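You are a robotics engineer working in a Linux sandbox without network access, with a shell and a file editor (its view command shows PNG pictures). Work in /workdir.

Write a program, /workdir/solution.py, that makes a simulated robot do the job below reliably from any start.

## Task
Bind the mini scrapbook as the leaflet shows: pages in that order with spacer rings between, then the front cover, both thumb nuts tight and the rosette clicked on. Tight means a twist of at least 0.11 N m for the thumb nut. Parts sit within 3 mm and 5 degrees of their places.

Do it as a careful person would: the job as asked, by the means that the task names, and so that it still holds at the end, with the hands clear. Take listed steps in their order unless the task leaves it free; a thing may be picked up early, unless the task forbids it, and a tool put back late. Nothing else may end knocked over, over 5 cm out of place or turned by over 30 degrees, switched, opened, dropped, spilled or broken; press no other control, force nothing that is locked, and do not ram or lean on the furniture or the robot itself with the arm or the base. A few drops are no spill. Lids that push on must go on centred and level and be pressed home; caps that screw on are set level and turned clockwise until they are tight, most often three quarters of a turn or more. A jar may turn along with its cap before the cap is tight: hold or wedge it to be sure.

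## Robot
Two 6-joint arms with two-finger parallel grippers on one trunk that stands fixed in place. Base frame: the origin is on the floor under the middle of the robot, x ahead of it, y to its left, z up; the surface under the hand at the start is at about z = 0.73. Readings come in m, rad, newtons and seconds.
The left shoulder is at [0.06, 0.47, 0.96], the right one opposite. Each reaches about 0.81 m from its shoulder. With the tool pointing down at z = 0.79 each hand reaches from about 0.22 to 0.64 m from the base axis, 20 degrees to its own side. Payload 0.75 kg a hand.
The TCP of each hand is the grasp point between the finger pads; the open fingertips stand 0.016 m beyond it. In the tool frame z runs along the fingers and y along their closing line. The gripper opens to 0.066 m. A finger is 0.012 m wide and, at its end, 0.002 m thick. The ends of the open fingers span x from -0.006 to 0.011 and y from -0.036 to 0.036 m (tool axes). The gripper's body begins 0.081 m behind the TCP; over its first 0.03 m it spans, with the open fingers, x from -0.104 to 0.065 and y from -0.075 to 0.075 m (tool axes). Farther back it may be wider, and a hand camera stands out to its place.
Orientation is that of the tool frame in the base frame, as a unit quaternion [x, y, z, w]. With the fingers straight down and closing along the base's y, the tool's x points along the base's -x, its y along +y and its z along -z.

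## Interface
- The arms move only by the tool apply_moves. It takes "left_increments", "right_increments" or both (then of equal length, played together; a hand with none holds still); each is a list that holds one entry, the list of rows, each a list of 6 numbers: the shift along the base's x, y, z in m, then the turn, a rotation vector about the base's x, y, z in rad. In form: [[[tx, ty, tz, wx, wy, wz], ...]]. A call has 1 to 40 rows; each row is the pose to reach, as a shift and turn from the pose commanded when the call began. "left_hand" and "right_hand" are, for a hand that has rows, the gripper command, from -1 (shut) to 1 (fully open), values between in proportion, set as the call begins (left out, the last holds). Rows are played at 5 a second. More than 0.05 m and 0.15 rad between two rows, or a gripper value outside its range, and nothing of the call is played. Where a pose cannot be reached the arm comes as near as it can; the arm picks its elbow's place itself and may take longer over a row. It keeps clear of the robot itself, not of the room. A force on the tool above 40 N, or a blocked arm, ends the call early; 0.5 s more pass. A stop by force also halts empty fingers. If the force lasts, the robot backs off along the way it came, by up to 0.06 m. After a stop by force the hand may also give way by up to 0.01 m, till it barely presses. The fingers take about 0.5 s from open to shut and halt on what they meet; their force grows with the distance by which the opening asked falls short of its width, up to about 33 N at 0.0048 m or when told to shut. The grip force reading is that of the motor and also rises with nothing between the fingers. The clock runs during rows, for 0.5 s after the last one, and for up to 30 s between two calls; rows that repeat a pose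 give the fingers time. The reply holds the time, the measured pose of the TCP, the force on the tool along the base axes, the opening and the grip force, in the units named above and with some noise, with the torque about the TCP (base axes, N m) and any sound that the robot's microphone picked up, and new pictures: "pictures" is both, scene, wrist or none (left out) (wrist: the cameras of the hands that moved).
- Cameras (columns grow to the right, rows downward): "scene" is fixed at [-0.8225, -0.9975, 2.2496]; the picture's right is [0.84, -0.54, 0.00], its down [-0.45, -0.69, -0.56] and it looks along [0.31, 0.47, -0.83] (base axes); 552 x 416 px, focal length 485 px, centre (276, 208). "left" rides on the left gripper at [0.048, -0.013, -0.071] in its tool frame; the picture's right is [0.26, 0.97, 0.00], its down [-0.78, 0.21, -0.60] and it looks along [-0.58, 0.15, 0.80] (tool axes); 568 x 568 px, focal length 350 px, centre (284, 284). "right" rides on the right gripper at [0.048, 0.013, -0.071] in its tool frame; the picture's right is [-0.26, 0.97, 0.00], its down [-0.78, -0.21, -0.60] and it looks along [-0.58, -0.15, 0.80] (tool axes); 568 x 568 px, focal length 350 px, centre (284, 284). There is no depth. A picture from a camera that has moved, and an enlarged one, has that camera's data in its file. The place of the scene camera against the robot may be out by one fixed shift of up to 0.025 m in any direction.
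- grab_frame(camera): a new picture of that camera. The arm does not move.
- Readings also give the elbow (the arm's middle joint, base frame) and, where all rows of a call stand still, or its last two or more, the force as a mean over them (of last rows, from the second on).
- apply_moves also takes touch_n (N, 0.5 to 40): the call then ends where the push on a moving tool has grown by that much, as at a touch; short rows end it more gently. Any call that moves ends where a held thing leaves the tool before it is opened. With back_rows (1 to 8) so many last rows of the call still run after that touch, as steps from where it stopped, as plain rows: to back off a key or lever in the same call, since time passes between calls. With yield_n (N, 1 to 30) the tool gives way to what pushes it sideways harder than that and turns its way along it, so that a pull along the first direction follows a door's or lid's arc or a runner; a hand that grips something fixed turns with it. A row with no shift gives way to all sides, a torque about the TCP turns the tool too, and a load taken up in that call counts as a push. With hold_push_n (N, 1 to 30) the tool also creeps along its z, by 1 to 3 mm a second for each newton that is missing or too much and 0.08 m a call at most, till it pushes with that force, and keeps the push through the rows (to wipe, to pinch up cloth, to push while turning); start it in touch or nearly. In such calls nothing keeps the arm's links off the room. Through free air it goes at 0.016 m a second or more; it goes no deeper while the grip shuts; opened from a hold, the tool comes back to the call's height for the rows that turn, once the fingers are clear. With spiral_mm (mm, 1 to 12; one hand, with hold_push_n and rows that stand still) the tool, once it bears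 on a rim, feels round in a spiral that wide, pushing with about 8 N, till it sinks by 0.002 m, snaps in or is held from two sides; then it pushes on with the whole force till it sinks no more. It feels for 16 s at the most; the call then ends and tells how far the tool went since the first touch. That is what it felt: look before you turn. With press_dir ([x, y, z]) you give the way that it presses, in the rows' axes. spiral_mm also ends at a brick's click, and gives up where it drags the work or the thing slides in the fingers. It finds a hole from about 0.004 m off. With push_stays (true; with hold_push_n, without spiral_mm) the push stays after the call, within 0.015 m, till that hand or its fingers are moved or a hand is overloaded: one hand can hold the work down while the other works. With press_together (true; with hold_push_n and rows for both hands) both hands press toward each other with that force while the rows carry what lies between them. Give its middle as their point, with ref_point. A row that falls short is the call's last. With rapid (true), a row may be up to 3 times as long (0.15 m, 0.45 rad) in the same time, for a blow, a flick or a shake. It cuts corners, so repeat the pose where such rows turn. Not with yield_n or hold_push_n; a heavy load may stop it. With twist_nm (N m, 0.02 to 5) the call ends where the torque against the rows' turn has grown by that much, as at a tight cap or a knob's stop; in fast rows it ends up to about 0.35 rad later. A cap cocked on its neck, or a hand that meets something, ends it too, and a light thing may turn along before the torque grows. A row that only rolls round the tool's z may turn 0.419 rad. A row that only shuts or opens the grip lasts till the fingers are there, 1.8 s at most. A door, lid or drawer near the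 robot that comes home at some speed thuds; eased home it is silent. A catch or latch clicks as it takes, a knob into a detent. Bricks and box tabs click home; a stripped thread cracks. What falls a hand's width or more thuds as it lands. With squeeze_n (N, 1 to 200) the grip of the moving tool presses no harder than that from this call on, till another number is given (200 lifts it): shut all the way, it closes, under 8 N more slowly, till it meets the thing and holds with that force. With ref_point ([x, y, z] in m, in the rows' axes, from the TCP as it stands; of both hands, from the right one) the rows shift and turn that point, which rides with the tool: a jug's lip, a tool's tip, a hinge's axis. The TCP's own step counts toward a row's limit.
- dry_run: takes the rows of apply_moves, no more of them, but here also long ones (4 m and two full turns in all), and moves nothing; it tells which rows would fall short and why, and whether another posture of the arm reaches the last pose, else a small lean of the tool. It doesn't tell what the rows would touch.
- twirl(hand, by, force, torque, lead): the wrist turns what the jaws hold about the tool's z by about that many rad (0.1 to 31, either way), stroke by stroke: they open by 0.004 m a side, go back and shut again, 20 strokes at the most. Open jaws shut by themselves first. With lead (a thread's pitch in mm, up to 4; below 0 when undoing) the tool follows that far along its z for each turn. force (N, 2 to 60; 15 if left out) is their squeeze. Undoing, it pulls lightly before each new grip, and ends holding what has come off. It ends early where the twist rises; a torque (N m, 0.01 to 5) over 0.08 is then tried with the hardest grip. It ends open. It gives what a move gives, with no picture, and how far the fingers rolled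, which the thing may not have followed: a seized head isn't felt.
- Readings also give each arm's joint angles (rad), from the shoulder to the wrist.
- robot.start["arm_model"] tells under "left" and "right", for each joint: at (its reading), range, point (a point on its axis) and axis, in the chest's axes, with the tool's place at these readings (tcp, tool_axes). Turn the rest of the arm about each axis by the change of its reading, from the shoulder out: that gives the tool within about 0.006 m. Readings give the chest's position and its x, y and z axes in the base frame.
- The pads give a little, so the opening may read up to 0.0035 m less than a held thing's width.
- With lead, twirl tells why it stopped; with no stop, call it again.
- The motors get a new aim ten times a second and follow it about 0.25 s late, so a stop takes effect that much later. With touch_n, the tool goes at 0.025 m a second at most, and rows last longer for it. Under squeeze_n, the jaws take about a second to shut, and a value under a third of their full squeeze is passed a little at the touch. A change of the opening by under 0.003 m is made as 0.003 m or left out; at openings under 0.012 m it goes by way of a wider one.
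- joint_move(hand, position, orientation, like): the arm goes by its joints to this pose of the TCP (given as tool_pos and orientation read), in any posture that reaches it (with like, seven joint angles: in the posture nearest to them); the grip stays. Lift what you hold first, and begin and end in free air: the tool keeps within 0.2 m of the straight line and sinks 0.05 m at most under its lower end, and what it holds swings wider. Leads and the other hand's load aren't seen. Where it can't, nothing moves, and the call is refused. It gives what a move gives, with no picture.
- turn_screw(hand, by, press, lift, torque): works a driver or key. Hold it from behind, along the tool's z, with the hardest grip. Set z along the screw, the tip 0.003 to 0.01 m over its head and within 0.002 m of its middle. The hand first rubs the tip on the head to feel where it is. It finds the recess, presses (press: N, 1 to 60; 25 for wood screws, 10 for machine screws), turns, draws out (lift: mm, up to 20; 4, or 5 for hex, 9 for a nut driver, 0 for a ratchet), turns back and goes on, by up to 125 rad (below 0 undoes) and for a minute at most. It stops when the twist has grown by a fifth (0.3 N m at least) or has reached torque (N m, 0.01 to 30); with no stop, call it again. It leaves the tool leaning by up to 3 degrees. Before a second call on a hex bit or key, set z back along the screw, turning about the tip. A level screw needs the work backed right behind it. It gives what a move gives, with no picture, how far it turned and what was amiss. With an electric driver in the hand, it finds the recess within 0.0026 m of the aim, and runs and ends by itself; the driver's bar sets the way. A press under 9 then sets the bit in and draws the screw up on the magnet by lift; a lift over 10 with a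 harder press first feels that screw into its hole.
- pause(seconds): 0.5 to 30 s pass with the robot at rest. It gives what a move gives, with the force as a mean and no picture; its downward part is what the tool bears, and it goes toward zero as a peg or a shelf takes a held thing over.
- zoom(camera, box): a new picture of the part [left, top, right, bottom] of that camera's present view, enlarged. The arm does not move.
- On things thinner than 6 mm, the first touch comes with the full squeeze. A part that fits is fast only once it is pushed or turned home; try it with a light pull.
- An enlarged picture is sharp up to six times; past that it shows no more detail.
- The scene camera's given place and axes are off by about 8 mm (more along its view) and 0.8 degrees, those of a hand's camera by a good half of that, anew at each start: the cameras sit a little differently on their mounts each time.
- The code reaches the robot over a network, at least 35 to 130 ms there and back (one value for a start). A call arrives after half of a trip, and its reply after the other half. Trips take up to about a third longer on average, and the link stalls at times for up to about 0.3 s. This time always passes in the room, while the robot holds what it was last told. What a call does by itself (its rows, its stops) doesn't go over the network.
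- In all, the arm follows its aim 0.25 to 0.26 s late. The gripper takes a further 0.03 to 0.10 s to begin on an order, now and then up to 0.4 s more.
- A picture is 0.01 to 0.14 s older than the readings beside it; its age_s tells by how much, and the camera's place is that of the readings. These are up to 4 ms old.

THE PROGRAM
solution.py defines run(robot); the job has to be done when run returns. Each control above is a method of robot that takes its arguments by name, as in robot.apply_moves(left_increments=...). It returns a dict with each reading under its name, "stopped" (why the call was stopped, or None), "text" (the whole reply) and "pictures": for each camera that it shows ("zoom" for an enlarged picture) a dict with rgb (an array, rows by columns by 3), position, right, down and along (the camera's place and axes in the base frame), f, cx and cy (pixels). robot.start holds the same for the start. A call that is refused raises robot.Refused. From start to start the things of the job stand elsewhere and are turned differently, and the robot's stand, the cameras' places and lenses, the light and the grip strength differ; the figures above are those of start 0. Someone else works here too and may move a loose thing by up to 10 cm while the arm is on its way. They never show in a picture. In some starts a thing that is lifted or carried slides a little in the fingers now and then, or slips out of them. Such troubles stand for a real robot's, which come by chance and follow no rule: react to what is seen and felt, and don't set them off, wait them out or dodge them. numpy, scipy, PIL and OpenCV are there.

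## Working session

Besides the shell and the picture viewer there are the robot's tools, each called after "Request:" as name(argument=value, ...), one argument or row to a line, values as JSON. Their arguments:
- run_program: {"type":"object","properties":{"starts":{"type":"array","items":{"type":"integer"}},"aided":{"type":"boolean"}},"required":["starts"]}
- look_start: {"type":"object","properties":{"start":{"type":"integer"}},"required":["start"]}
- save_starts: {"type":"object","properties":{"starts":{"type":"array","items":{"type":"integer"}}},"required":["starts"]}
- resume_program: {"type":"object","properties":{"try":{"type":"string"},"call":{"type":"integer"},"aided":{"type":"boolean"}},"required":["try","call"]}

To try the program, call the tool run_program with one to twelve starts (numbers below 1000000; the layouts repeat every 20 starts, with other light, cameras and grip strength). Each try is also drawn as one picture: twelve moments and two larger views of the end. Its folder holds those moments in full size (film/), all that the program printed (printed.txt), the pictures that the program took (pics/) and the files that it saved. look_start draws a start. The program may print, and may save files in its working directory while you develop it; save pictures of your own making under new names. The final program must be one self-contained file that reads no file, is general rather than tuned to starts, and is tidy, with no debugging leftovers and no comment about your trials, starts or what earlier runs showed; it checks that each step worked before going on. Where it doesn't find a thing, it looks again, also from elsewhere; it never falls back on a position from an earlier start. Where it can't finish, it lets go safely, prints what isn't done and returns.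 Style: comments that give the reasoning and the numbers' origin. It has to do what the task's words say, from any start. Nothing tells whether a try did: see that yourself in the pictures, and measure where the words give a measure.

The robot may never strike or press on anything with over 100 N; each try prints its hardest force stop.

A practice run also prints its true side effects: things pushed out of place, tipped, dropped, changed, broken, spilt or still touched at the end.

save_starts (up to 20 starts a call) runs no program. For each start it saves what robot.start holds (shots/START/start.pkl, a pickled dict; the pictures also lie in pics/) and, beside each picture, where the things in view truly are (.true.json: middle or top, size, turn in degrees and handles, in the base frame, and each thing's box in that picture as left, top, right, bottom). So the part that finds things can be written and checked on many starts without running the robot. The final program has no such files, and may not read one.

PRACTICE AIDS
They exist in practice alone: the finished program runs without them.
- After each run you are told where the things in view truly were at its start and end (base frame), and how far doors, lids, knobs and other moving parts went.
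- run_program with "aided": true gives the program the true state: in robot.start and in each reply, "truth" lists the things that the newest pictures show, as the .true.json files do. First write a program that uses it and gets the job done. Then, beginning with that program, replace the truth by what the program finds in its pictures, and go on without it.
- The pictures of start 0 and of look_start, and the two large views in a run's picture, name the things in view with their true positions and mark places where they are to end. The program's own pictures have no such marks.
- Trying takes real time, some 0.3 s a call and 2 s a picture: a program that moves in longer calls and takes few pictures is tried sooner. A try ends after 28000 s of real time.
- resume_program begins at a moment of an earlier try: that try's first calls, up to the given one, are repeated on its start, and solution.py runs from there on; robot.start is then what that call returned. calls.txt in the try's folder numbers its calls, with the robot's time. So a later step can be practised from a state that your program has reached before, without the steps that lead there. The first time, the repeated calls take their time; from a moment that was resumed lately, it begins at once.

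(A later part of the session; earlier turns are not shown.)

```bash
cd /workdir && cat src/a_*.py src/d_*.py
```

```text
from itertools import product

import cv2
import numpy as np
from scipy.ndimage import gaussian_filter1d
from scipy.spatial.transform import Rotation

# ---------------------------------------------------------------------------
# Rigid motions. Poses are 4 x 4 matrices; a twist is (shift, rotation vector).
# ---------------------------------------------------------------------------
MM = 0.001
EX, EY, EZ = np.eye(3)


def rot(vector):
    return cv2.Rodrigues(np.asarray(vector, float))[0]


def rotvec(matrix):
    return Rotation.from_matrix(matrix).as_rotvec()


def pose(shift=(0, 0, 0), turn=np.eye(3)):
    result = np.eye(4)
    result[:3, :3], result[:3, 3] = turn, shift
    return result


def inv(frame):
    return pose(-frame[:3, :3].T @ frame[:3, 3], frame[:3, :3].T)


def apply(frame, points):
    return points @ frame[:3, :3].T + frame[:3, 3]


def from_twist(twist):
    return pose(twist[:3], rot(twist[3:]))


def to_twist(frame):
    return np.r_[frame[:3, 3], rotvec(frame[:3, :3])]


def adjoint(frame):
    """Carries a twist out of the given frame into its parent."""
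    turn = frame[:3, :3]
    return np.block([[turn, np.cross(frame[:3, 3], turn.T).T], [np.zeros((3, 3)), turn]])


def flat_pose(x, y, z=0.0, yaw=0.0):
    return pose((x, y, z), rot(yaw * EZ))


def yaw_of(frame):
    return np.arctan2(frame[1, 0], frame[0, 0])


def tilt_of(frame):
    return np.arccos(np.clip(frame[2, 2], -1, 1))


def raised(frame, height):
    return pose(height * EZ) @ frame


def norm(vector):
    return float(np.linalg.norm(vector))


def level(frame):
    return flat_pose(*frame[:3, 3], yaw_of(frame))


def leaning(azimuth, lean):
    """Tool axes with a level closing line and the fingers leaning toward the azimuth."""
    return rot(azimuth * EZ) @ rot(-lean * EY) @ np.diag([-1.0, 1.0, -1.0])


# ---------------------------------------------------------------------------
# The arms
# ---------------------------------------------------------------------------
JOINTS = [0, 1, 3, 4, 5, 6]     # the third of the seven readings is a dummy
SHOULDER = 1
WRIST_TO_TCP = 0.2
OPENING = 0.066
TRAVEL = 0.105                  # TCP height at which fingers and load clear the posts by 25 mm
MAX_LEAN = np.radians(48)       # beyond this the hand's camera comes down to the table

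# The shoulder's friction grows with its load. These are the radians, per N m of load, by
# which it hangs under its command going down, and by which the command must rise to lift it.
SAG, STICTION = 0.002, 0.0042
# At this lag per N m, shoulder and elbow neither sink nor creep up.
NEUTRAL = 0.0015
# How far the other joints trail their commands while they turn.
TRAIL = np.array([0.003, 0.0, 0.002, 0.006, 0.004, 0.006])
# N m for each radian by which a joint's command leads it.
STIFFNESS = np.array([250, 250, 160, 60, 60, 60])

# The middle of the pads, 3 mm behind the fingertips.
PAD = np.array([3.8, 0, 12]) * MM
# The jaws square up a nut's 16 flats as they close, so strokes count in whole flats.
FLAT = 2 * np.pi / 16

# Where the hand cameras are meant to sit, in the tool's frame.
MOUNTS = {"left": pose((0.04803, -0.01275, -0.07095), rot(np.radians([-31.11, -23.95, 72.48]))),
          "right": pose((0.04803, 0.01275, -0.07095), rot(np.radians([-25.67, -33.34, 100.86])))}

# The outline of the right hand's open fingers as its camera sees it (the left is its
# mirror image): start and end in mm, and the way out of the finger.
FINGER_OUTLINE = [
    ((-1.1, 32.9, 13.0), (-9.8, 35.2, -14.1), -EX), ((-0.9, -32.0, 12.9), (-9.05, -33.6, -14.5), -EX),
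    ((0.6, 32.85, 14.55), (6.6, 32.95, 14.7), EZ), ((0.6, -32.0, 14.2), (6.6, -32.05, 14.3), EZ),
    ((10.0, 33.3, 13.0), (15.8, 43.1, -13.0), EX), ((9.6, -33.4, 13.0), (15.7, -42.2, -13.6), EX),
]

# A wedge round one finger, from the same outline: x, distance behind its pad, z.
FINGER = MM * np.array([(-1.3, 0, 15.5), (9.3, 0, 15.5), (-1.3, 2, 15.5), (9.3, 2, 15.5),
                        (-24, 0, -55), (24, 0, -55), (-24, 27, -55), (24, 27, -55)])


def hand_points(width):
    """Points on the outside of the fingers and on the face of the gripper's body."""
    fingers = [(FINGER[index] + share * (FINGER[index + 4] - FINGER[index]) + width / 2 * EY) * (1, side, 1)
               for index in range(4) for share in (0, 0.1, 0.2, 0.35, 0.5, 0.75, 1) for side in (-1, 1)]
    body = [(x, y, -0.081) for x in np.linspace(-0.104, 0.065, 10) for y in np.linspace(-0.075, 0.075, 9)]
    return np.array(fingers + body)


# How far the truth may lie from the readings (one deviation): the six joints' zeros, the
# give of four joints per N m of weight, the base's shift and tilt, the camera's mount.
ERROR_SPREAD = np.r_[0.1, [0.03] * 4, 0.06, [0.004] * 4, 0.03, 0.03, 0.004, 0.01, 0.01,
                     [0.005] * 3, [0.008] * 3]
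ZEROS, GIVE, BASE_SHIFT, BASE_TILT, MOUNT = (slice(a, b) for a, b in
                                             ((0, 6), (6, 10), (10, 13), (13, 15), (15, 21)))
# What a single look leaves unexplained: the readings' noise and the kit's own tolerances.
LOOK_NOISE = np.diag([0.2 * MM] * 3 + [0.0012] * 3)


class Kinematics:
    """One arm's chain of joints in the robot's base frame."""

    def __init__(self, start, side):
        model = start["arm_model"][side]
        chest = np.array([0.0, 0.0, round(start["chest position"][2], 2)])
        self.zero, self.limits = (np.array(model[key])[JOINTS] for key in ("at", "range"))
        self.points = np.array(model["point"])[JOINTS] + chest
        axes = np.array(model["axis"])[JOINTS]
        self.axes = axes / np.linalg.norm(axes, axis=1)[:, None]
        self.tool = pose(model["tcp"] + chest,
                         Rotation.from_matrix(np.transpose(model["tool_axes"])).as_matrix())

    def chain(self, angles):
        """The tool's pose, and each joint's axis and a point on it."""
        frame, axes, points = np.eye(4), [], []
        for axis, point, angle in zip(self.axes, self.points, angles - self.zero):
            axes.append(frame[:3, :3] @ axis)
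            points.append(apply(frame, point))
            turn = rot(axis * angle)
            frame = frame @ pose(point - turn @ point, turn)
        return frame @ self.tool, np.array(axes), np.array(points)

    def forward(self, angles):
        return self.chain(angles)[0]

    def inverse(self, goal, angles):
        angles = np.array(angles, float)
        for _ in range(60):
            tool, axes, points = self.chain(angles)
            miss = np.r_[goal[:3, 3] - tool[:3, 3], rotvec(goal[:3, :3] @ tool[:3, :3].T)]
            if np.abs(miss).max() < 1e-6:
                break
            jacobian = np.c_[np.cross(axes, tool[:3, 3] - points), axes].T
            step = np.linalg.solve(jacobian.T @ jacobian + 1e-6 * np.eye(6), jacobian.T @ miss)
            angles += step * min(1, 0.3 / np.abs(step).max())
            angles[2] = max(angles[2], 0.2)     # stay with the elbow up
        return angles

    def loads(self, angles):
        """Torques of the links' weight (about 0.9 kg each) on the four middle joints."""
        tool, axes, points = self.chain(angles)
        weights = [(1, (points[1] + points[2]) / 2), (2, (points[2] + points[4]) / 2),
                   (4, (2 * points[4] + tool[:3, 3]) / 3)]
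        return np.array([sum(np.cross(at - points[joint], -9 * EZ) @ axes[joint]
                             for link, at in weights if link >= joint) for joint in (1, 2, 3, 4)])


class Calibration:
    """Learns, from looks at the mat and the fingers, where the tool truly is."""

    def __init__(self, kinematics, side, base):
        self.kinematics, self.nominal_mount, self.nominal_base = kinematics, MOUNTS[side], base
        self.errors = np.zeros(len(ERROR_SPREAD))
        self.covariance = np.diag(ERROR_SPREAD ** 2)
        self.looks = []

    @property
    def mount(self):
        return self.nominal_mount @ from_twist(self.errors[MOUNT])

    @property
    def base(self):
        shoulder = pose(self.kinematics.points[SHOULDER])
        offset = from_twist(np.r_[self.errors[BASE_SHIFT], self.errors[BASE_TILT], 0])
        return self.nominal_base @ shoulder @ offset @ inv(shoulder)

    def offsets(self, loads):
        return self.errors[ZEROS] + np.r_[0, self.errors[GIVE] * loads, 0]

    def tool(self, angles):
        return self.base @ self.kinematics.forward(angles + self.offsets(self.kinematics.loads(angles)))

    def effects(self, angles, point):
        """The twist of a point of the tool for a turn of each joint, one in a row."""
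        tool, axes, points = self.kinematics.chain(angles + self.errors[ZEROS])
        turn = self.base[:3, :3].T
        return np.c_[np.cross(axes, apply(tool, point) - points) @ turn, axes @ turn]

    def angles(self, goal, near):
        """The joint readings at which the tool is truly at the goal."""
        true = self.kinematics.inverse(inv(self.base) @ goal, near + self.errors[ZEROS])
        return true - self.offsets(self.kinematics.loads(true - self.errors[ZEROS]))

    def camera(self, angles, loads):
        """The camera's pose, and its twist (own frame) for each of the errors."""
        tool, axes, points = self.kinematics.chain(angles + self.offsets(loads))
        camera = tool @ self.mount
        axes = np.vstack([axes, EX, EY])
        points = np.vstack([points, points[[SHOULDER, SHOULDER]]])
        turns = adjoint(inv(camera)) @ np.c_[np.cross(points, axes), axes].T
        shifts = adjoint(inv(camera))[:, :3]
        return self.base @ camera, np.c_[turns[:, :6], turns[:, 1:5] * loads, shifts,
                                         turns[:, 6:], np.eye(6)]

    def spread(self, angles):
        """The camera's pose and the twists (own frame) by which it may be off."""
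        camera, jacobian = self.camera(angles, self.kinematics.loads(angles))
        return camera, np.linalg.cholesky(jacobian @ self.covariance @ jacobian.T + LOOK_NOISE ** 2)

    def learn(self, angles, fit):
        """Adds a fit of the mat, or with no angles one of the fingers, and solves anew."""
        seen = inv(fit.pose)
        # Neighbouring edge samples share their faults, so they count a quarter each.
        information = adjoint(seen).T @ fit.information @ adjoint(seen) / 4
        covariance = np.linalg.inv(information + np.eye(6)) + LOOK_NOISE ** 2
        loads = None if angles is None else self.kinematics.loads(angles)
        self.looks.append((angles, loads, seen, np.linalg.inv(np.linalg.cholesky(covariance))))
        for _ in range(3):
            normal, pull = np.diag(ERROR_SPREAD ** -2.0), self.errors / ERROR_SPREAD ** 2
            for look in self.looks:
                miss, jacobian = self.residual(*look)
                # One look that disagrees with the others loses its say.
                weight = 1 if look is self.looks[-1] and len(self.looks) < 8 else 1 / (1 + miss @ miss / 40)
                normal, pull = normal + weight * jacobian.T @ jacobian, pull + weight * jacobian.T @ miss
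            self.covariance = np.linalg.inv(normal)
            self.errors = self.errors - self.covariance @ pull

    def residual(self, angles, loads, seen, whiten):
        if angles is None:
            camera, jacobian = self.mount, np.eye(len(self.errors))[MOUNT]
        else:
            camera, jacobian = self.camera(angles, loads)
        return whiten @ to_twist(inv(seen) @ camera), whiten @ jacobian


class Arm:
    def __init__(self, robot, side):
        self.robot, self.side = robot, side
        self.sign = 1 if side == "left" else -1
        self.kinematics = Kinematics(robot.start, side)
        self.calibration = Calibration(self.kinematics, side, pose(-MAT_HEIGHT * EZ))
        self.read(robot.start)
        self.goal = self.angles.copy()      # the readings that were last asked for
        self.command = self.angles.copy()   # what was sent to get them
        self.rising = False
        self.grey = None
        self.lens = self.view(robot.start["pictures"][side])
        self.parked = False
        self.load, self.held = None, None   # the thing in the hand, and its pose in the tool
        self.heard = ""

    def read(self, reply):
        self.reply = reply
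        tool = pose(reply[self.side + "_tool_pos"],
                    Rotation.from_quat(reply[self.side + "_orientation"]).as_matrix())
        # The tool's pose is read more finely than the joints, so the angles come from it.
        self.angles = self.kinematics.inverse(tool, np.array(reply[self.side + "_joint angles"])[JOINTS])
        self.width = reply[self.side + "_gripper_width"]
        self.force = np.array(reply[self.side + "_ft_force"])
        # Only the light roll joint bears the twist about the fingers, so it reads best.
        self.twist = -tool[:3, 2] @ reply[self.side + "_moment"]

    def take_over(self):
        """Rows count from the last command. That is unknown at first and after a stop,
        so one is given outright, which keeps the arm where it is."""
        self.goal, self.rising = self.angles, False
        self.command = self.neutral
        tool = self.kinematics.forward(self.command)
        try:
            self.read(self.robot.joint_move(
                hand=self.side, position=tool[:3, 3].tolist(),
                orientation=Rotation.from_matrix(tool[:3, :3]).as_quat().tolist(),
                like=np.insert(self.command, 2, 0).tolist()))
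        except self.robot.Refused:
            self.command = self.angles

    @property
    def neutral(self):
        """The command that leaves the arm where it is."""
        return self.angles - NEUTRAL * np.r_[0, self.kinematics.loads(self.angles)[:2], 0, 0, 0]

    @property
    def tool(self):
        return self.calibration.tool(self.angles)

    @property
    def lead(self):
        """How far the command lies under the tool."""
        return (self.tool - self.calibration.tool(self.command))[2, 3]

    @property
    def aim(self):
        return self.calibration.tool(self.goal)

    @property
    def camera(self):
        return self.tool @ self.calibration.mount

    @property
    def shoulder(self):
        return apply(self.calibration.base, self.kinematics.points[SHOULDER])

    @property
    def holding(self):
        """The pads give by up to 3.5 mm; a thing that has turned in them reads otherwise."""
        return self.load is not None and -self.load.give < self.width - self.load.width < 2 * MM

    @property
    def snapped(self):
        return "snap" in self.heard or "click" in self.heard

    def reaches(self, tool, slack=0.0):
        """The straight arm has 0.606 m to the wrist and wavers, so it is stretched that
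        far only where the hand already leans a lot."""
        reach = min(0.565 + 0.04 * (np.pi - tilt_of(tool)) + slack, 0.599)
        return norm(apply(tool, -WRIST_TO_TCP * EZ) - self.shoulder) <= reach

    def leeway(self, tool):
        """How far the joints are from their limits in that pose; below 0 if they do not have it."""
        if not self.reaches(tool) or not self.reaches(raised(tool, TRAVEL - tool[2, 3])):
            return -1.0
        angles = self.calibration.angles(tool, np.array([self.bearing(tool[:3, 3]), 0.5, 1.3, 0, 1.2, 0]))
        # With a straight wrist the hand could not be steered.
        if np.abs(to_twist(inv(tool) @ self.calibration.tool(angles))).max() > 0.002 or angles[4] < 0.25:
            return -1.0
        low, high = self.kinematics.limits.T
        return min((angles - low).min(), (high - angles).min())

    def bearing(self, point):
        x, y, _ = point - self.shoulder
        return np.arctan2(y, x)

    def send(self, commands, width=None, **options):
        """Plays joint commands as rows, split where the interface's limits ask for it."""
        longest = 0.92 * np.array([0.05, 0.15]) * (3 if options.get("rapid") else 1)
        if width is not None:
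            options[self.side + "_hand"] = float(np.clip(2 * width / OPENING - 1, -1, 1))
        steps = [self.command]
        for command in commands:
            change = to_twist(inv(self.kinematics.forward(steps[-1])) @ self.kinematics.forward(command))
            count = 1 + int(max(norm(change[:3]) / longest[0], norm(change[3:]) / longest[1]))
            steps += list(np.linspace(steps[-1], command, count + 1)[1:])
        for first in range(1, len(steps), 40):
            chunk = steps[first:first + 40]
            origin = self.kinematics.forward(self.command)
            rows = [[*(tool[:3, 3] - origin[:3, 3]), *rotvec(tool[:3, :3] @ origin[:3, :3].T)]
                    for tool in map(self.kinematics.forward, chunk)]
            options[self.side + "_increments"] = [np.array(rows).tolist()]
            self.read(self.robot.apply_moves(**options))
            self.command, self.parked = chunk[-1], False
            self.heard += self.reply["text"]
            if self.reply["stopped"] or "out of reach" in self.reply["text"]:
                self.take_over()
                return False
        return True

    def follow(self, tools, **options):
        """Moves through true poses of the tool, allowing for the joints' lag."""
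        commands = []
        for tool in tools:
            goal = self.calibration.angles(tool, self.goal)
            if abs(goal[SHOULDER] - self.goal[SHOULDER]) > 0.002:
                self.rising = goal[SHOULDER] < self.goal[SHOULDER]
            self.goal = goal
            sag = (SAG + STICTION * self.rising) * self.kinematics.loads(goal)[0]
            commands.append(goal - sag * np.eye(6)[SHOULDER])
        return self.send(commands, **options)

    def path(self, *stops, step=0.03):
        """Poses from the last aim through the stops. The wrist goes in straight lines,
        which keeps it within reach, and the fingertips' height changes evenly."""
        tools, start = [], self.aim
        for stop in stops:
            turn = rotvec(stop[:3, :3] @ start[:3, :3].T)
            wrists = [apply(end, -WRIST_TO_TCP * EZ) for end in (start, stop)]
            count = 1 + int(max(norm(stop[:3, 3] - start[:3, 3]) / step, norm(turn) / 0.11))
            for share in np.arange(1, count + 1) / count:
                axes = rot(share * turn) @ start[:3, :3]
                at = wrists[0] + share * (wrists[1] - wrists[0]) + WRIST_TO_TCP * axes[:, 2]
                at[2] = start[2, 3] + share * (stop[2, 3] - start[2, 3])
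                tools.append(pose(at, axes))
            start = stop
        return tools

    def move(self, *stops, step=0.03, rest=1, **options):
        return self.follow(self.path(*stops, step=step) + [stops[-1]] * rest, **options)

    def steer(self, point, drop, shift=np.zeros(3), yaw=0.0, **options):
        """One step down. The wrist alone makes the sideways shift of a point of the tool,
        since the big joints stick for several millimetres; it tilts 0.3 degrees per mm."""
        calibration = self.calibration
        command = calibration.angles(raised(calibration.tool(self.command), -drop), self.command)
        effect = calibration.effects(self.angles, point)[3:, [0, 1, 5]]
        command[3:] += np.linalg.lstsq(effect.T, np.r_[shift[:2], yaw], rcond=0.02)[0]
        rows = 1 + int(abs(drop) / (4 * MM))
        done = self.send(np.linspace(self.command, command, rows + 1)[1:], **options)
        self.goal, self.rising = self.angles, False
        return done

    def miss(self, goal, point):
        """How far a point of the tool is from where the goal has it, and the turn about z."""
        tool = self.tool
        return apply(tool, point) - apply(goal, point), rotvec(tool[:3, :3] @ goal[:3, :3].T)[2]

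    def descend(self, goal, point, clearance, tolerance, play=0.05, stride=12 * MM):
        """Brings a point of the tool down through free air to `clearance` over its goal.

        The shoulder has 25 mm of play when it reverses, so the hand only goes down. It
        wavers by 0.7 mm on the way, and more after steering, so it steers by the mean of
        its misses. False if it ends over 1 mm beyond the tolerance.
        """
        mean, count = np.zeros(2), 0
        for _ in range(16):
            shift, yaw = self.miss(goal, point)
            trace('desc', shift, yaw, self)
            mean, count = (count * mean + shift[:2]) / (count + 1), min(count + 1, 2)
            left = shift[2] - clearance
            centred = norm(mean) < tolerance + 0.02 * max(left, 0) and abs(yaw) < play
            if left < (MM if centred else -1.5 * MM):
                break
            if centred:
                moved = self.steer(point, np.clip(0.7 * left, 1.2 * MM, stride))
            else:
                moved = self.steer(point, np.clip(0.35 * left, 0, stride / 2), -0.85 * mean, -0.7 * yaw)
                mean, count = 0.15 * mean, 0.4
            # A command that runs on ahead means that the hand has landed on something.
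            if not moved or self.lead > 12 * MM:
                return moved and left < 3 * MM and norm(mean) < tolerance + MM
        return norm(mean) < tolerance + MM and left < 3 * MM

    def sink(self, goal, point, preload, step):
        """Goes on straight down to the goal; False if something holds the tool up.

        The arm is a spring of about 0.6 N per mm, so the lead of the command, which stops
        growing at `preload`, sets the push.
        """
        lead = 0.0
        for _ in range(20):
            shift, yaw = self.miss(goal, point)
            trace('sink %.1f' % (lead * 1000), shift, yaw, self)
            drop = np.clip(0.75 * shift[2], 1.5 * MM, step)
            if shift[2] < 0.8 * MM or lead > preload or not self.steer(point, drop):
                break
            lead = max(0.9 * lead + drop - (shift[2] - self.miss(goal, point)[0][2]), 0)
        return shift[2] < 0.8 * MM

    def set_width(self, width, **options):
        """A row that stands still lasts until the fingers are there."""
        self.send([self.command] * 2, width, **options)
        self.goal = self.angles

    def pushing(self, angles, point):
        """How far each joint's command must lead it for one newton straight down. A command
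        that simply lay lower would also push outward, by two thirds as much, and tip the book."""
        return -self.calibration.effects(angles, point)[:, 2] / STIFFNESS

    def press(self, point, force):
        """Bears down with a point of the tool, harder and harder, until something snaps."""
        lead, rest = self.pushing(self.angles, point), self.neutral
        for push in np.arange(4, force + 1, 2.5):
            if self.snapped or not self.send([rest + push * lead] * 2):
                break
            trace3(push, point, self)
        self.send(np.linspace(self.command, self.neutral, 4))
        self.goal = self.angles

    def pivot(self, angles, centre, azimuth):
        """Puts the pads at `centre`, level and facing that way, by all joints but the
        shoulder; None if that cannot be done."""
        free, angles = np.arange(6) != SHOULDER, angles.copy()
        across = np.c_[EZ, rot(azimuth * EZ) @ EX]
        for _ in range(8):
            tool, effect = self.calibration.tool(angles), self.calibration.effects(angles, PAD)[free]
            miss = np.r_[apply(tool, PAD) - centre, tool[:3, 1] @ across]
            if norm(miss) < 0.1 * MM:
                return angles if self.reaches(tool, slack=1) else None
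            effect = np.c_[effect[:, :3], np.cross(effect[:, 3:], tool[:3, 1]) @ across]
            angles[free] -= np.linalg.solve(effect.T, miss).clip(-0.4, 0.4)
        return None

    def swing(self, stance, centre, drift, flats, phase):
        """Joint readings that turn the jaws clockwise about `centre`, by up to so many flats,
        while the pads move by `drift` for each flat. Halfway they face `phase` off the reach.

        The sticky shoulder stays as in the stance. A hand that has to lean then leans more
        toward the stroke's ends, and the pads pivot on the nut; 10 degrees are allowed.
        """
        middle = self.bearing(centre) + phase
        stroke = [self.pivot(stance, centre, middle)]
        if stroke[0] is None:
            return []
        least = tilt_of(self.calibration.tool(stroke[0])) - np.radians(10)
        for count in range(1, flats + 1):
            # 2 % more makes up for the wrist's play.
            ends = [self.pivot(stroke[end], centre - way * count * drift / 2,
                               middle + way * count * 0.51 * FLAT) for end, way in ((0, 1), (-1, -1))]
            if any(end is None or tilt_of(self.calibration.tool(end)) < least for end in ends):
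                break
            stroke = [ends[0], *stroke, ends[1]]
        return np.array(stroke)

    def sweep(self, stroke, width, push=0, **options):
        """Works the jaws and then plays a stroke, bearing down with `push` newtons."""
        lead = push * np.array([self.pushing(angles, PAD) for angles in stroke])
        lead[:, SHOULDER] *= 0.4    # its friction bears the rest, and it stays put
        lag = self.neutral - self.angles + TRAIL * np.sign(np.diff(stroke, axis=0, prepend=[self.angles]))
        self.heard = ""
        # Opening jaws first give up the last stroke's push, or the hand would drop.
        done = self.send([self.command if push else self.neutral] * 2 + list(stroke + lag + lead),
                         width, **options)
        self.goal = self.angles
        return done

    def picture(self, points=None):
        """The hand camera's view, enlarged round the given points if that gains anything."""
        if points is not None:
            pixels = self.lens.project(apply(inv(self.camera), points))
            low, high = pixels.min(0).clip(0), np.minimum(pixels.max(0), self.lens.size)
            # Enlarging shows no more detail past six times.
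            side = int(max((high - low).max() + 40, self.lens.size[0] / 6))
            if side < 0.7 * self.lens.size[0]:
                left, top = ((low + high - side) / 2).clip(0, self.lens.size - side).astype(int).tolist()
                reply = self.robot.zoom(camera=self.side, box=[left, top, left + side, top + side])
                return self.view(reply["pictures"]["zoom"])
        return self.view(self.robot.grab_frame(camera=self.side)["pictures"][self.side])

    def view(self, picture):
        if self.grey is None:
            self.grey = mat_colour(picture["rgb"])
        view = View(picture, self.grey)
        margin = 1.2 * MM + 1.5 * np.sqrt(np.diag(self.calibration.covariance)[MOUNT][:3].max())
        for side in (-1, 1):
            corners = np.array([(x + (margin if x > 0 else -margin),
                                 side * (self.width / 2 + y + (margin if y else -margin)),
                                 z + margin * (z > 0)) for x, y, z in FINGER])
            view.hide(apply(inv(self.calibration.mount), corners))
        return view

    def fit_fingers(self, views):
        """Fits the open fingers in the mean of several views, where all else blurs away."""
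        view = View({"rgb": np.mean([view.rgb for view in views], 0), "f": views[0].focal,
                     "cx": views[0].centre[0] + 0.5, "cy": views[0].centre[1] + 0.5}, self.grey)
        mirror = np.array([1, -self.sign, 1]) * MM
        samples = np.concatenate([segment(start * mirror, end * mirror, out, -0.7 * BRIGHTNESS, MM)
                                  for start, end, out in FINGER_OUTLINE])
        mount = self.calibration.mount
        # The mount may be 10 mm off, which is 40 pixels.
        return Fit(view, lambda eye: samples, inv(mount), adjoint(mount) * ERROR_SPREAD[MOUNT],
                   (60, 40, 20, 10, 5, 3))

    def fit_mat(self, view, things):
        camera, spread = self.calibration.spread(self.angles)
        # Three deviations of the view's middle, in pixels, set how far the search goes.
        distance = camera[2, 3] / max(-camera[2, 2], 0.5)
        doubt = 3 * view.focal * norm(spread[:2] / distance + spread[[4, 3]] * [[1], [-1]])
        reaches = [reach for reach in (20, 14, 10, 7, 5) if reach < 1.5 * doubt] + [4, 3]
        return Fit(view, lambda eye: visible_edges(things, eye), inv(camera),
                   adjoint(camera) @ spread * 2, reaches)
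```

```bash
cd /workdir && cat src/b_*.py
```

```text
# ---------------------------------------------------------------------------
# The kit. Everything is told in the mat's frame: origin at the middle of its top,
# y along its length, z up. Sizes were measured in pictures of the kit.
# ---------------------------------------------------------------------------
MAT_HEIGHT = 0.748
MAT_HALF = np.array([0.153, 0.389])
MAT_THICKNESS = 0.018
GRID = 0.025
JIG = np.array([0.045, -0.005, 0.0])
SHEET_HALF_WIDTH, SHEET, RING = 0.029, 0.003, 0.006
HOLES = np.array([[-0.019, 0.056, 0.0], [0.019, 0.056, 0.0]])
POST_RADIUS, POST_TOP = 0.0025, 0.060
STUD, STUD_RADIUS, STUD_HEIGHT = np.array([0.0, -0.048, SHEET]), 0.0022, 0.004
SHEET_STANDS = [(x, y) for y in (-0.2, 0.19) for x in (-0.1, 0.0, 0.1)]
RING_STANDS = [(x, y) for y in (-0.32, 0.32) for x in (-0.1, -0.05, 0.0, 0.05, 0.1)]
SHEET_STAND_HEIGHT, RING_STAND_HEIGHT = 0.007, 0.006

# The leaflet's order, from the back cover up.
PAGE_ORDER = ("pink", "yellow", "green", "blue", "purple")
SHEET_COLOURS = PAGE_ORDER + ("teal",)

# Hues as (log R/G, log B/G) against the grey mat, which cancels light and colour cast.
HUES = {
    "wood": (0.19, -0.29), "yellow": (0.19, -0.80), "blue": (-0.29, 0.28),
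    "teal": (-0.39, -0.06), "pink": (0.42, 0.04), "purple": (0.27, 0.37),
    "green": (-0.28, -0.41), "red": (0.69, -0.01),
}


def hue_filter(colour):
    """RGB weights that give 0 on anything grey, shadows included, and 1 on this colour."""
    rgb = np.exp([HUES[colour][0], 0.0, HUES[colour][1]])
    weights = (rgb - rgb.mean()) / rgb.max()
    return weights / (weights @ weights)


BRIGHTNESS = np.full(3, 0.5)
ANY_CHANGE = np.zeros(3)
FILTERS = {colour: hue_filter(colour) for colour in HUES}

# One sample of an edge: its middle, its extent, the way out of the body, the RGB
# weights that fall across it, how far it is trusted, and whether it is a thin dark line.
EDGE = np.dtype([("at", float, 3), ("along", float, 3), ("out", float, 3),
                 ("filter", float, 3), ("trust", float), ("line", bool)])


def edge_samples(at, along, out, weights=ANY_CHANGE, trust=1.0, line=False):
    samples = np.zeros(len(at), EDGE)
    for field, value in zip(EDGE.names, (at, along, out, weights, trust, line)):
        samples[field] = value
    return samples


def segment(start, end, out, weights=ANY_CHANGE, step=0.005, **more):
    start, end = np.asarray(start, float), np.asarray(end, float)
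    count = max(1, round(norm(end - start) / step))
    share = 0.04 + 0.92 * (np.arange(count) + 0.5) / count
    return edge_samples(start + np.outer(share, end - start), 0.9 * (end - start) / count,
                        out, weights, **more)


def circle(centre, radius, weights=ANY_CHANGE, count=24, **more):
    angle = (np.arange(count) + 0.5) * 2 * np.pi / count
    out = np.c_[np.cos(angle), np.sin(angle), np.zeros(count)]
    return edge_samples(centre + radius * out, np.cross(EZ, out) * 2.5 * radius / count,
                        out, weights, **more)


def facing(samples, eye):
    return ((eye - samples["at"]) * samples["out"]).sum(1) > 0


def near_side(samples, eye):
    return samples[facing(samples, eye)]


def far_side(samples, eye):
    return samples[~facing(samples, eye)]


def rectangle(low, high, height, weights):
    (x0, y0), (x1, y1) = low[:2], high[:2]
    corners = np.array([[x0, y0, height], [x1, y0, height], [x1, y1, height], [x0, y1, height]])
    return np.concatenate([segment(corners[i], corners[(i + 1) % 4], out, weights)
                           for i, out in enumerate((-EY, EX, EY, -EX))])


def top_rim(samples, eye):
    """A rim that faces the camera only borders the body's own side, so it counts less."""
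    samples["trust"][facing(samples, eye)] = 0.3
    return samples


def flanks(foot, radius, height, eye, step=0.002):
    """The two outlines of an upright cylinder."""
    toward = (eye - foot) * [1, 1, 0]
    distance = max(norm(toward), 1.01 * radius)
    toward, share = toward / distance, radius / distance
    outs = [share * toward + side * np.sqrt(1 - share ** 2) * np.cross(EZ, toward)
            for side in (-1, 1)]
    return np.concatenate([segment(foot + radius * out, foot + radius * out + height * EZ,
                                   out, step=step) for out in outs])


def pin(top, radius, length, eye):
    """A post's or the stud's end, whose chamfer takes 1 mm off the radius."""
    return np.concatenate([flanks(top - length * EZ, radius, length - 1.5 * MM, eye, 1.2 * MM),
                           circle(top, radius - MM, count=12)])


def box(centre, half_x, half_y, bottom, top):
    x, y = centre[:2]
    return np.array([(x - half_x, y - half_y, bottom), (x + half_x, y + half_y, top)])


class Thing:
    """A body with its origin at the middle of its underside; no place means not known."""
    boxes = ()
    roughness = 0.8 * MM    # how far its outline strays from the model's
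    shows_depth = True      # whether its edges tell its height and tilt
    proof = 0.6             # share of its edges that a fit must find; absent things get 0.25

    def __init__(self, name, colour, place=None):
        self.name, self.colour, self.place = name, colour, place
        self.filter = FILTERS[colour]

    def corners(self, place):
        return apply(place, np.array([*product(*self.boxes[0].T)]))

    def distance(self, points):
        """From each of the points, which are given in the mat's frame."""
        local = apply(inv(self.place), points)
        return np.min([np.linalg.norm(np.maximum(low - local, local - high).clip(0), axis=-1)
                       for low, high in self.boxes], axis=0)


class Mat(Thing):
    """The mat with its grid, the jig's four blocks and the stands."""

    def __init__(self):
        super().__init__("mat", "wood", np.eye(4))
        self.blocks = [box(JIG + way * np.array(at), *half, 0, 0.009) for way in (-1, 1) for at, half in
                       (((0.0345, 0, 0), (0.0045, 0.0106)), ((0, 0.073, 0), (0.0234, 0.0045)))]
        self.boxes = (self.blocks + [box(at, 0.004, 0.004, 0, RING_STAND_HEIGHT) for at in RING_STANDS]
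                      + [box((x, y + bar), 0.02, 0.004, 0, SHEET_STAND_HEIGHT)
                         for x, y in SHEET_STANDS for bar in (-0.0275, 0.037)])
        faint = dict(step=0.0125, trust=0.7, line=True)
        self.grid = np.concatenate(
            [segment((x, -0.4, 0), (x, 0.4, 0), EX, **faint) for x in GRID * np.arange(-5, 6)]
            + [segment((-0.16, y, 0), (0.16, y, 0), EY, **faint) for y in GRID * np.arange(-15, 16)])

    def edges(self, eye):
        parts = [self.grid]
        for low, high in self.blocks:
            parts += [far_side(rectangle(low, high, high[2], self.filter), eye),
                      near_side(rectangle(low, high, 0.0, self.filter), eye)]
        return np.concatenate(parts)


class BackCover(Thing):
    """Lies loose in the jig, with about 1 mm of play, and bears the two posts."""

    def __init__(self):
        super().__init__("back cover", "teal", pose(JIG))
        self.boxes = [box((0, 0), 0.0285, 0.0672, 0, SHEET)]
        self.boxes += [box(hole, 0.001, 0.001, 0, POST_TOP - MM) for hole in HOLES]

    def edges(self, eye):
        return np.concatenate([pin(hole + POST_TOP * EZ, POST_RADIUS, 0.018, eye) for hole in HOLES])


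class Part(Thing):
    """A thing to be put on the book: its `key` point goes over a pin's tip, `lead_in` above
    its seat, and once it has sunk by `entry` it is surely on the pin."""
    carrier, slot, lead_in = None, None, None
    entry = 5 * MM
    shut = 0.0      # the opening to ask for when taking it
    give = 4.5 * MM     # by how much the opening may then read under its width
    catches = False     # whether it takes hold of its pin
    slant = np.radians(8)   # the most that it may seem to tilt on its seat

    def assign(self, carrier, slot, tip):
        self.carrier, self.slot, self.lead_in = carrier, pose(slot), tip - slot[2]
        return self

    @property
    def seat(self):
        return self.carrier.place @ self.slot

    def grip(self, sign, lean):
        """The tool's pose in the part's frame; the fingertips end `depth` under the pads'
        point, or on the mat. The tips are 10 mm wide and lie 3.5 mm off the tool's axis."""
        point, azimuth = self.hold(sign)
        depth = self.depth if self.place is None else min(self.depth, self.place[2, 3] + point[2] + 0.5 * MM)
        pad = np.array([3.5 * MM, 0, 16 * MM - (depth - 6.5 * MM * np.sin(lean)) / np.cos(lean)])
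        return pose(point, leaning(azimuth, lean)) @ pose(-pad)


class Sheet(Part):
    """A page or the front cover: 3 mm board with two holes; a page bears a photo 6 mm high."""
    turns = np.radians(np.arange(0, 360, 6))
    width, opening, squeeze = 2 * SHEET_HALF_WIDTH, 0.066, 20
    key, depth = HOLES.mean(0), 5 * MM
    slant = np.radians(2)   # with one end on a block of the jig it tilts by 2.7 degrees
    proof = 0.73    # the long edges alone, which fit anywhere along them, give two thirds

    def __init__(self, colour):
        self.is_cover = colour == "teal"
        super().__init__("front cover" if self.is_cover else colour + " page", colour)
        self.boxes = [box((0, 0), SHEET_HALF_WIDTH, 0.0675, 0, SHEET)]
        if not self.is_cover:
            self.boxes = [box((0, 0.005), SHEET_HALF_WIDTH, 0.0625, 0, SHEET),
                          box((0, -0.0255), 0.02, 0.026, SHEET, SHEET + RING)]

    def hold(self, sign):
        """Edge to edge near the holes, and for the right hand just clear of the jig's blocks."""
        return np.array([0, 0.05 if sign > 0 else 0.034, SHEET / 2]), -sign * np.pi / 2

    def edges(self, eye):
        parts = [top_rim(rectangle(*self.boxes[0], SHEET, self.filter), eye)]
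        parts += [circle(hole + SHEET * EZ, 0.0032, count=12) for hole in HOLES]
        if self.is_cover:
            parts.append(pin(STUD + STUD_HEIGHT * EZ, STUD_RADIUS, STUD_HEIGHT, eye))
        return np.concatenate(parts)

    def footprint(self, points):
        """Weights for its colour in a plan view: plain round the holes, none around it."""
        low, high = self.boxes[0][:, :2]
        outside = np.maximum(low - points, points - high).max(-1)
        picture = (np.abs(points[..., 0]) < 0.02) & (np.abs(points[..., 1] + 0.025 * (not self.is_cover)) < 0.03)
        inner = ((outside < 0) & ~picture) * (1.0 + (points[..., 1] > 0.045))
        outer = (outside > 0) & (outside < 0.012)
        return inner / inner.sum() - outer / outer.sum()


class Disc(Part):
    """A short upright cylinder with a hole, whose side runs from `foot` to `top`."""
    turns = (0.0,)
    key = np.zeros(3)

    def __init__(self, name, colour, place=None):
        super().__init__(name, colour, place)
        self.width = 2 * self.radius
        self.opening = self.width + 0.02
        self.boxes = [box((0, 0), 0.7 * self.radius, 0.7 * self.radius, self.foot, self.top - 0.2 * MM)]

    def hold(self, sign):
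        return (self.foot + self.top) / 2 * EZ, 0.0

    def edges(self, eye):
        return np.concatenate([
            circle(self.top * EZ, self.radius), circle(self.top * EZ, self.bore, count=12),
            flanks(self.foot * EZ, self.radius, self.top - self.foot, eye),
            near_side(circle(self.foot * EZ, self.radius, trust=0.3), eye)])

    def footprint(self, points):
        away = np.linalg.norm(points, axis=-1) - self.radius
        inner, outer = away < -MM, (away > 4 * MM) & (away < 9 * MM)
        return inner / inner.sum() - 0.7 * outer / outer.sum()


class Ring(Disc):
    radius, foot, top, bore = 0.0075, 0.0, RING, 0.003
    depth, squeeze = 5 * MM, 30

    def __init__(self, place):
        super().__init__("spacer ring", "wood", place)


class Nut(Disc):
    """A 16-sided brass nut on a collar 3 mm high."""
    radius, foot, top, bore = 0.0089, 0.003, 0.011, 0.0027
    pitch, travel = 0.0008, 0.0048
    give = 3.3 * MM     # the collar reads 4.5 mm less than the flats
    depth, squeeze, entry, catches = 5 * MM, 30, 3.5 * MM, True

    def __init__(self):
        super().__init__("thumb nut", "yellow")
        self.stance = None          # the arm's joints with the open jaws round it
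        self.droop = np.zeros(3)    # how far from their aim the pads come to turn it
        self.drift = np.zeros(3)    # how their aim must move for each flat, for them not to

    @property
    def waist(self):
        """Where the pads turn it; their lowest corner then clears the cover by 3 mm."""
        return apply(self.seat, 8.5 * MM * EZ)


class Rosette(Disc):
    """A soft rose on a brass socket; its ragged outline averages to a circle 12 mm up."""
    radius, foot, top = 0.0145, 0.006, 0.014
    depth, squeeze, entry, catches = 7 * MM, 60, 3 * MM, True
    shut, give = 0.022, 0.011   # a shut grip would squash it out of shape
    roughness, shows_depth = 6 * MM, False

    def __init__(self):
        super().__init__("rosette", "red")
        self.width, self.opening = 0.0265, 0.042

    def edges(self, eye):
        return circle(0.012 * EZ, self.radius, self.filter, 48)


class Stud(Thing):
    """The brass stud on the front cover that takes the rosette."""

    def __init__(self):
        super().__init__("stud", "yellow")
        self.boxes = [box((0, 0), MM, MM, 0, STUD_HEIGHT - MM)]

    def edges(self, eye):
        return np.concatenate([far_side(circle(2.8 * MM * EZ, STUD_RADIUS, self.filter), eye),
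                               near_side(circle(0 * EZ, STUD_RADIUS, self.filter), eye),
                               flanks(0 * EZ, STUD_RADIUS, 2.5 * MM, eye, 1.2 * MM)])


def visible_edges(things, eye, others=()):
    """The things' edge samples in the mat's frame, less those that any body hides."""
    parts = []
    for thing in things:
        samples = thing.edges(apply(inv(thing.place), eye))
        samples["at"] = apply(thing.place, samples["at"])
        for field in ("along", "out"):
            samples[field] = samples[field] @ thing.place[:3, :3].T
        parts.append(samples)
    samples = np.concatenate(parts)
    # Grid lines are so faint that they need 4 mm of clear mat around them.
    margin = np.where(samples["line"], 0.004, -0.0002)[:, None]
    seen = np.ones(len(samples), bool)
    for thing in (*things, *others):
        local = inv(thing.place)
        start = apply(local, samples["at"])
        ray = apply(local, eye) - start + 1e-9
        for low, high in thing.boxes:
            one, two = (low - margin - start) / ray, (high + margin - start) / ray
            enter, leave = np.minimum(one, two).max(1), np.maximum(one, two).min(1)
            seen &= ~((enter < leave) & (leave > 1e-3) & (enter < 1))
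    return samples[seen]


# ---------------------------------------------------------------------------
# Pictures
# ---------------------------------------------------------------------------
def sample(image, pixels):
    """Bilinear values at pixels of any shape (OpenCV wants a map under 32768 wide)."""
    flat = pixels.reshape(-1, 2).astype(np.float32)
    padded = np.vstack([flat, np.zeros((1000 - len(flat) % 1000, 2), np.float32)])
    values = cv2.remap(image, padded.reshape(-1, 1000, 2), None, cv2.INTER_LINEAR)
    depth = image.shape[2:]
    return values.reshape(-1, *depth)[:len(flat)].reshape(*pixels.shape[:-1], *depth)


def mat_colour(rgb):
    """The commonest bluish grey of a picture that is mostly mat."""
    pixels = rgb[::2, ::2].reshape(-1, 3).astype(float)
    pixels = pixels[pixels.sum(1) > 170]
    hue = np.log((pixels[:, [0, 2]] + 1) / (pixels[:, [1]] + 1))
    counts, reds, blues = np.histogram2d(*hue.T, bins=25, range=[[-0.17, 0.08], [0.02, 0.27]])
    i, j = np.unravel_index(cv2.GaussianBlur(counts, (0, 0), 1).argmax(), counts.shape)
    near = np.abs(hue - [reds[i], blues[j]]).max(1) < 0.03
    return np.median(pixels[near] if near.any() else pixels, 0)


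class View:
    """A picture, with its colours told against the mat's."""

    def __init__(self, picture, grey):
        self.rgb = picture["rgb"]
        self.focal = picture["f"]
        self.centre = np.array([picture["cx"], picture["cy"]]) - 0.5
        self.size = np.array(self.rgb.shape[1::-1])
        self.image = (self.rgb / grey).astype(np.float32)
        self.fingers = np.zeros(self.rgb.shape[:2], np.float32)

    def hide(self, corners):
        """Marks the outline of a convex body, given in the camera's frame, as finger."""
        hull = cv2.convexHull(self.project(corners).clip(-30000, 30000).astype(np.int32))
        cv2.fillConvexPoly(self.fingers, hull, 1.0)

    def project(self, points):
        """Pixels of points in the camera's frame; those behind it land far outside."""
        return points[..., :2] / np.maximum(points[..., 2:], 1e-4) * self.focal + self.centre

    def inside(self, pixels, border=0):
        return ((pixels > border) & (pixels < self.size - 1 - border)).all(-1)

    def mask(self, colour):
        logs = np.log(cv2.GaussianBlur(self.image, (0, 0), 1) + 0.01)
        hue, wanted = logs[..., [0, 2]] - logs[..., [1]], np.array(HUES[colour])
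        strength = hue @ wanted / (wanted @ wanted)
        off = np.linalg.norm(hue - strength[..., None] * wanted, axis=-1)
        return ((strength > 0.45) & (strength < 1.6) & (off < 0.09)
                & (logs.max(2) > -1.0)).astype(np.float32)

    def plan(self, image, camera, points):
        """The image's values at points of the mat's frame."""
        return sample(image, self.project(apply(inv(camera), points)).clip(-9, 9999))

    def match(self, samples, to_camera, reach):
        """Searches across each edge sample, `reach` pixels either way, for its step.

        Gives the places found, the normals in the picture and the strengths (0: none).
        """
        def pixels(offset):
            return self.project(apply(to_camera, samples["at"] + offset))

        middle = pixels(0)
        along = pixels(samples["along"] / 2) - pixels(-samples["along"] / 2)
        normal = along[:, ::-1] * [1, -1] / (np.linalg.norm(along, axis=1)[:, None] + 1e-9)
        normal *= np.sign(((pixels(samples["out"] * 1e-4) - middle) * normal).sum(1))[:, None]
        across = np.arange(-reach - 4, reach + 4.01, 0.5)
        lengthwise = np.linspace(-0.45, 0.45, 7)
        profile = sample(self.image, middle[:, None, None]
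                         + across[:, None, None] * normal[:, None, None]
                         + lengthwise[:, None] * along[:, None, None]).mean(2)
        # Both responses are scaled to about 1 on a clean edge or line.
        response = -6 * gaussian_filter1d((profile * samples["filter"][:, None]).sum(2), 1.6, order=1)
        light = profile.mean(2).clip(0.05)
        valley = 240 * gaussian_filter1d(light, 2.4, order=2) / light.mean(1, keepdims=True).clip(0.2)
        coloured = np.abs(profile / light[..., None] - 1).max((1, 2)) > 0.1
        valley[coloured | (np.abs(valley).max(1) > 2.5)] = 0
        # Where the ground may have any colour, any change counts; logarithms even out the shade.
        change = gaussian_filter1d(np.log(profile + 0.12), 1.8, axis=1, order=1)
        change = 9 * np.linalg.norm(change - 0.5 * change.mean(2, keepdims=True), axis=2)
        response = np.where(samples["filter"].any(1)[:, None], response, change)
        response = np.where(samples["line"][:, None], valley, response)
        before, here, after = response[:, 7:-9], response[:, 8:-8], response[:, 9:-7]
        score = np.minimum(here, 1) * np.exp(-0.85 * (across[8:-8] / reach) ** 2)
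        score[(here <= before) | (here < after) | (here < 0.12)] = 0
        best = np.arange(len(samples)), score.argmax(1)
        bend = np.minimum(before[best] - 2 * here[best] + after[best], -1e-9)
        offset = across[8:-8][best[1]] + (0.25 * (before[best] - after[best]) / bend).clip(-0.5, 0.5)
        return middle + offset[:, None] * normal, normal, np.where(score[best] > 0, here[best], 0)


class Fit:
    """Fits a body's pose in the camera's frame to the edges in a view.

    `edges(eye)` gives the body's edge samples in its own frame. The columns of `spread`
    are the twists, in that frame, by which the guess may be off (one deviation each).
    `support` is the share of the edges in view that were found where the fit puts them.
    """

    def __init__(self, view, edges, guess, spread, reaches, start=(0, 0)):
        amount = np.r_[start, np.zeros(4)]
        self.pose, self.support, self.count = guess @ from_twist(spread @ amount), 0.0, 0
        self.information = np.zeros((6, 6))
        for reach in reaches:
            samples = edges(inv(self.pose)[:3, 3])
            pixels = view.project(apply(self.pose, samples["at"]))
            usable = view.inside(pixels, 6) & (sample(view.fingers, pixels.clip(-9, 9999)) < 0.01)
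            if reach > 6:
                usable &= ~samples["line"]
            samples = samples[usable]
            if len(samples) < 6:
                return
            found, normal, strength = view.match(samples, self.pose, reach)
            weight = samples["trust"] * np.minimum(strength / 0.6, 1) / 0.5 ** 2
            for scale in (0.4, 0.3, 0.2, 0.15, 0.15):
                points = apply(self.pose, samples["at"])
                miss = ((view.project(points) - found) * normal).sum(1)
                slope = np.c_[normal, -(normal * points[:, :2]).sum(1) / points[:, 2]]
                slope = (slope * view.focal / points[:, 2:]) @ self.pose[:3, :3]
                jacobian = np.c_[slope, np.cross(samples["at"], slope)]
                weighted = jacobian.T * weight / (1 + (miss / (scale * reach)) ** 2)
                self.information = weighted @ jacobian
                amount -= np.linalg.solve(
                    spread.T @ self.information @ spread + np.eye(len(amount)),
                    spread.T @ weighted @ miss + amount)
                self.pose = guess @ from_twist(spread @ amount)
            good = (strength > 0) & (np.abs(miss) < 0.35 * reach)
            firm = samples["trust"] * ~samples["line"]
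            self.support, self.count = firm @ good / max(firm.sum(), 1), int(good.sum())
```

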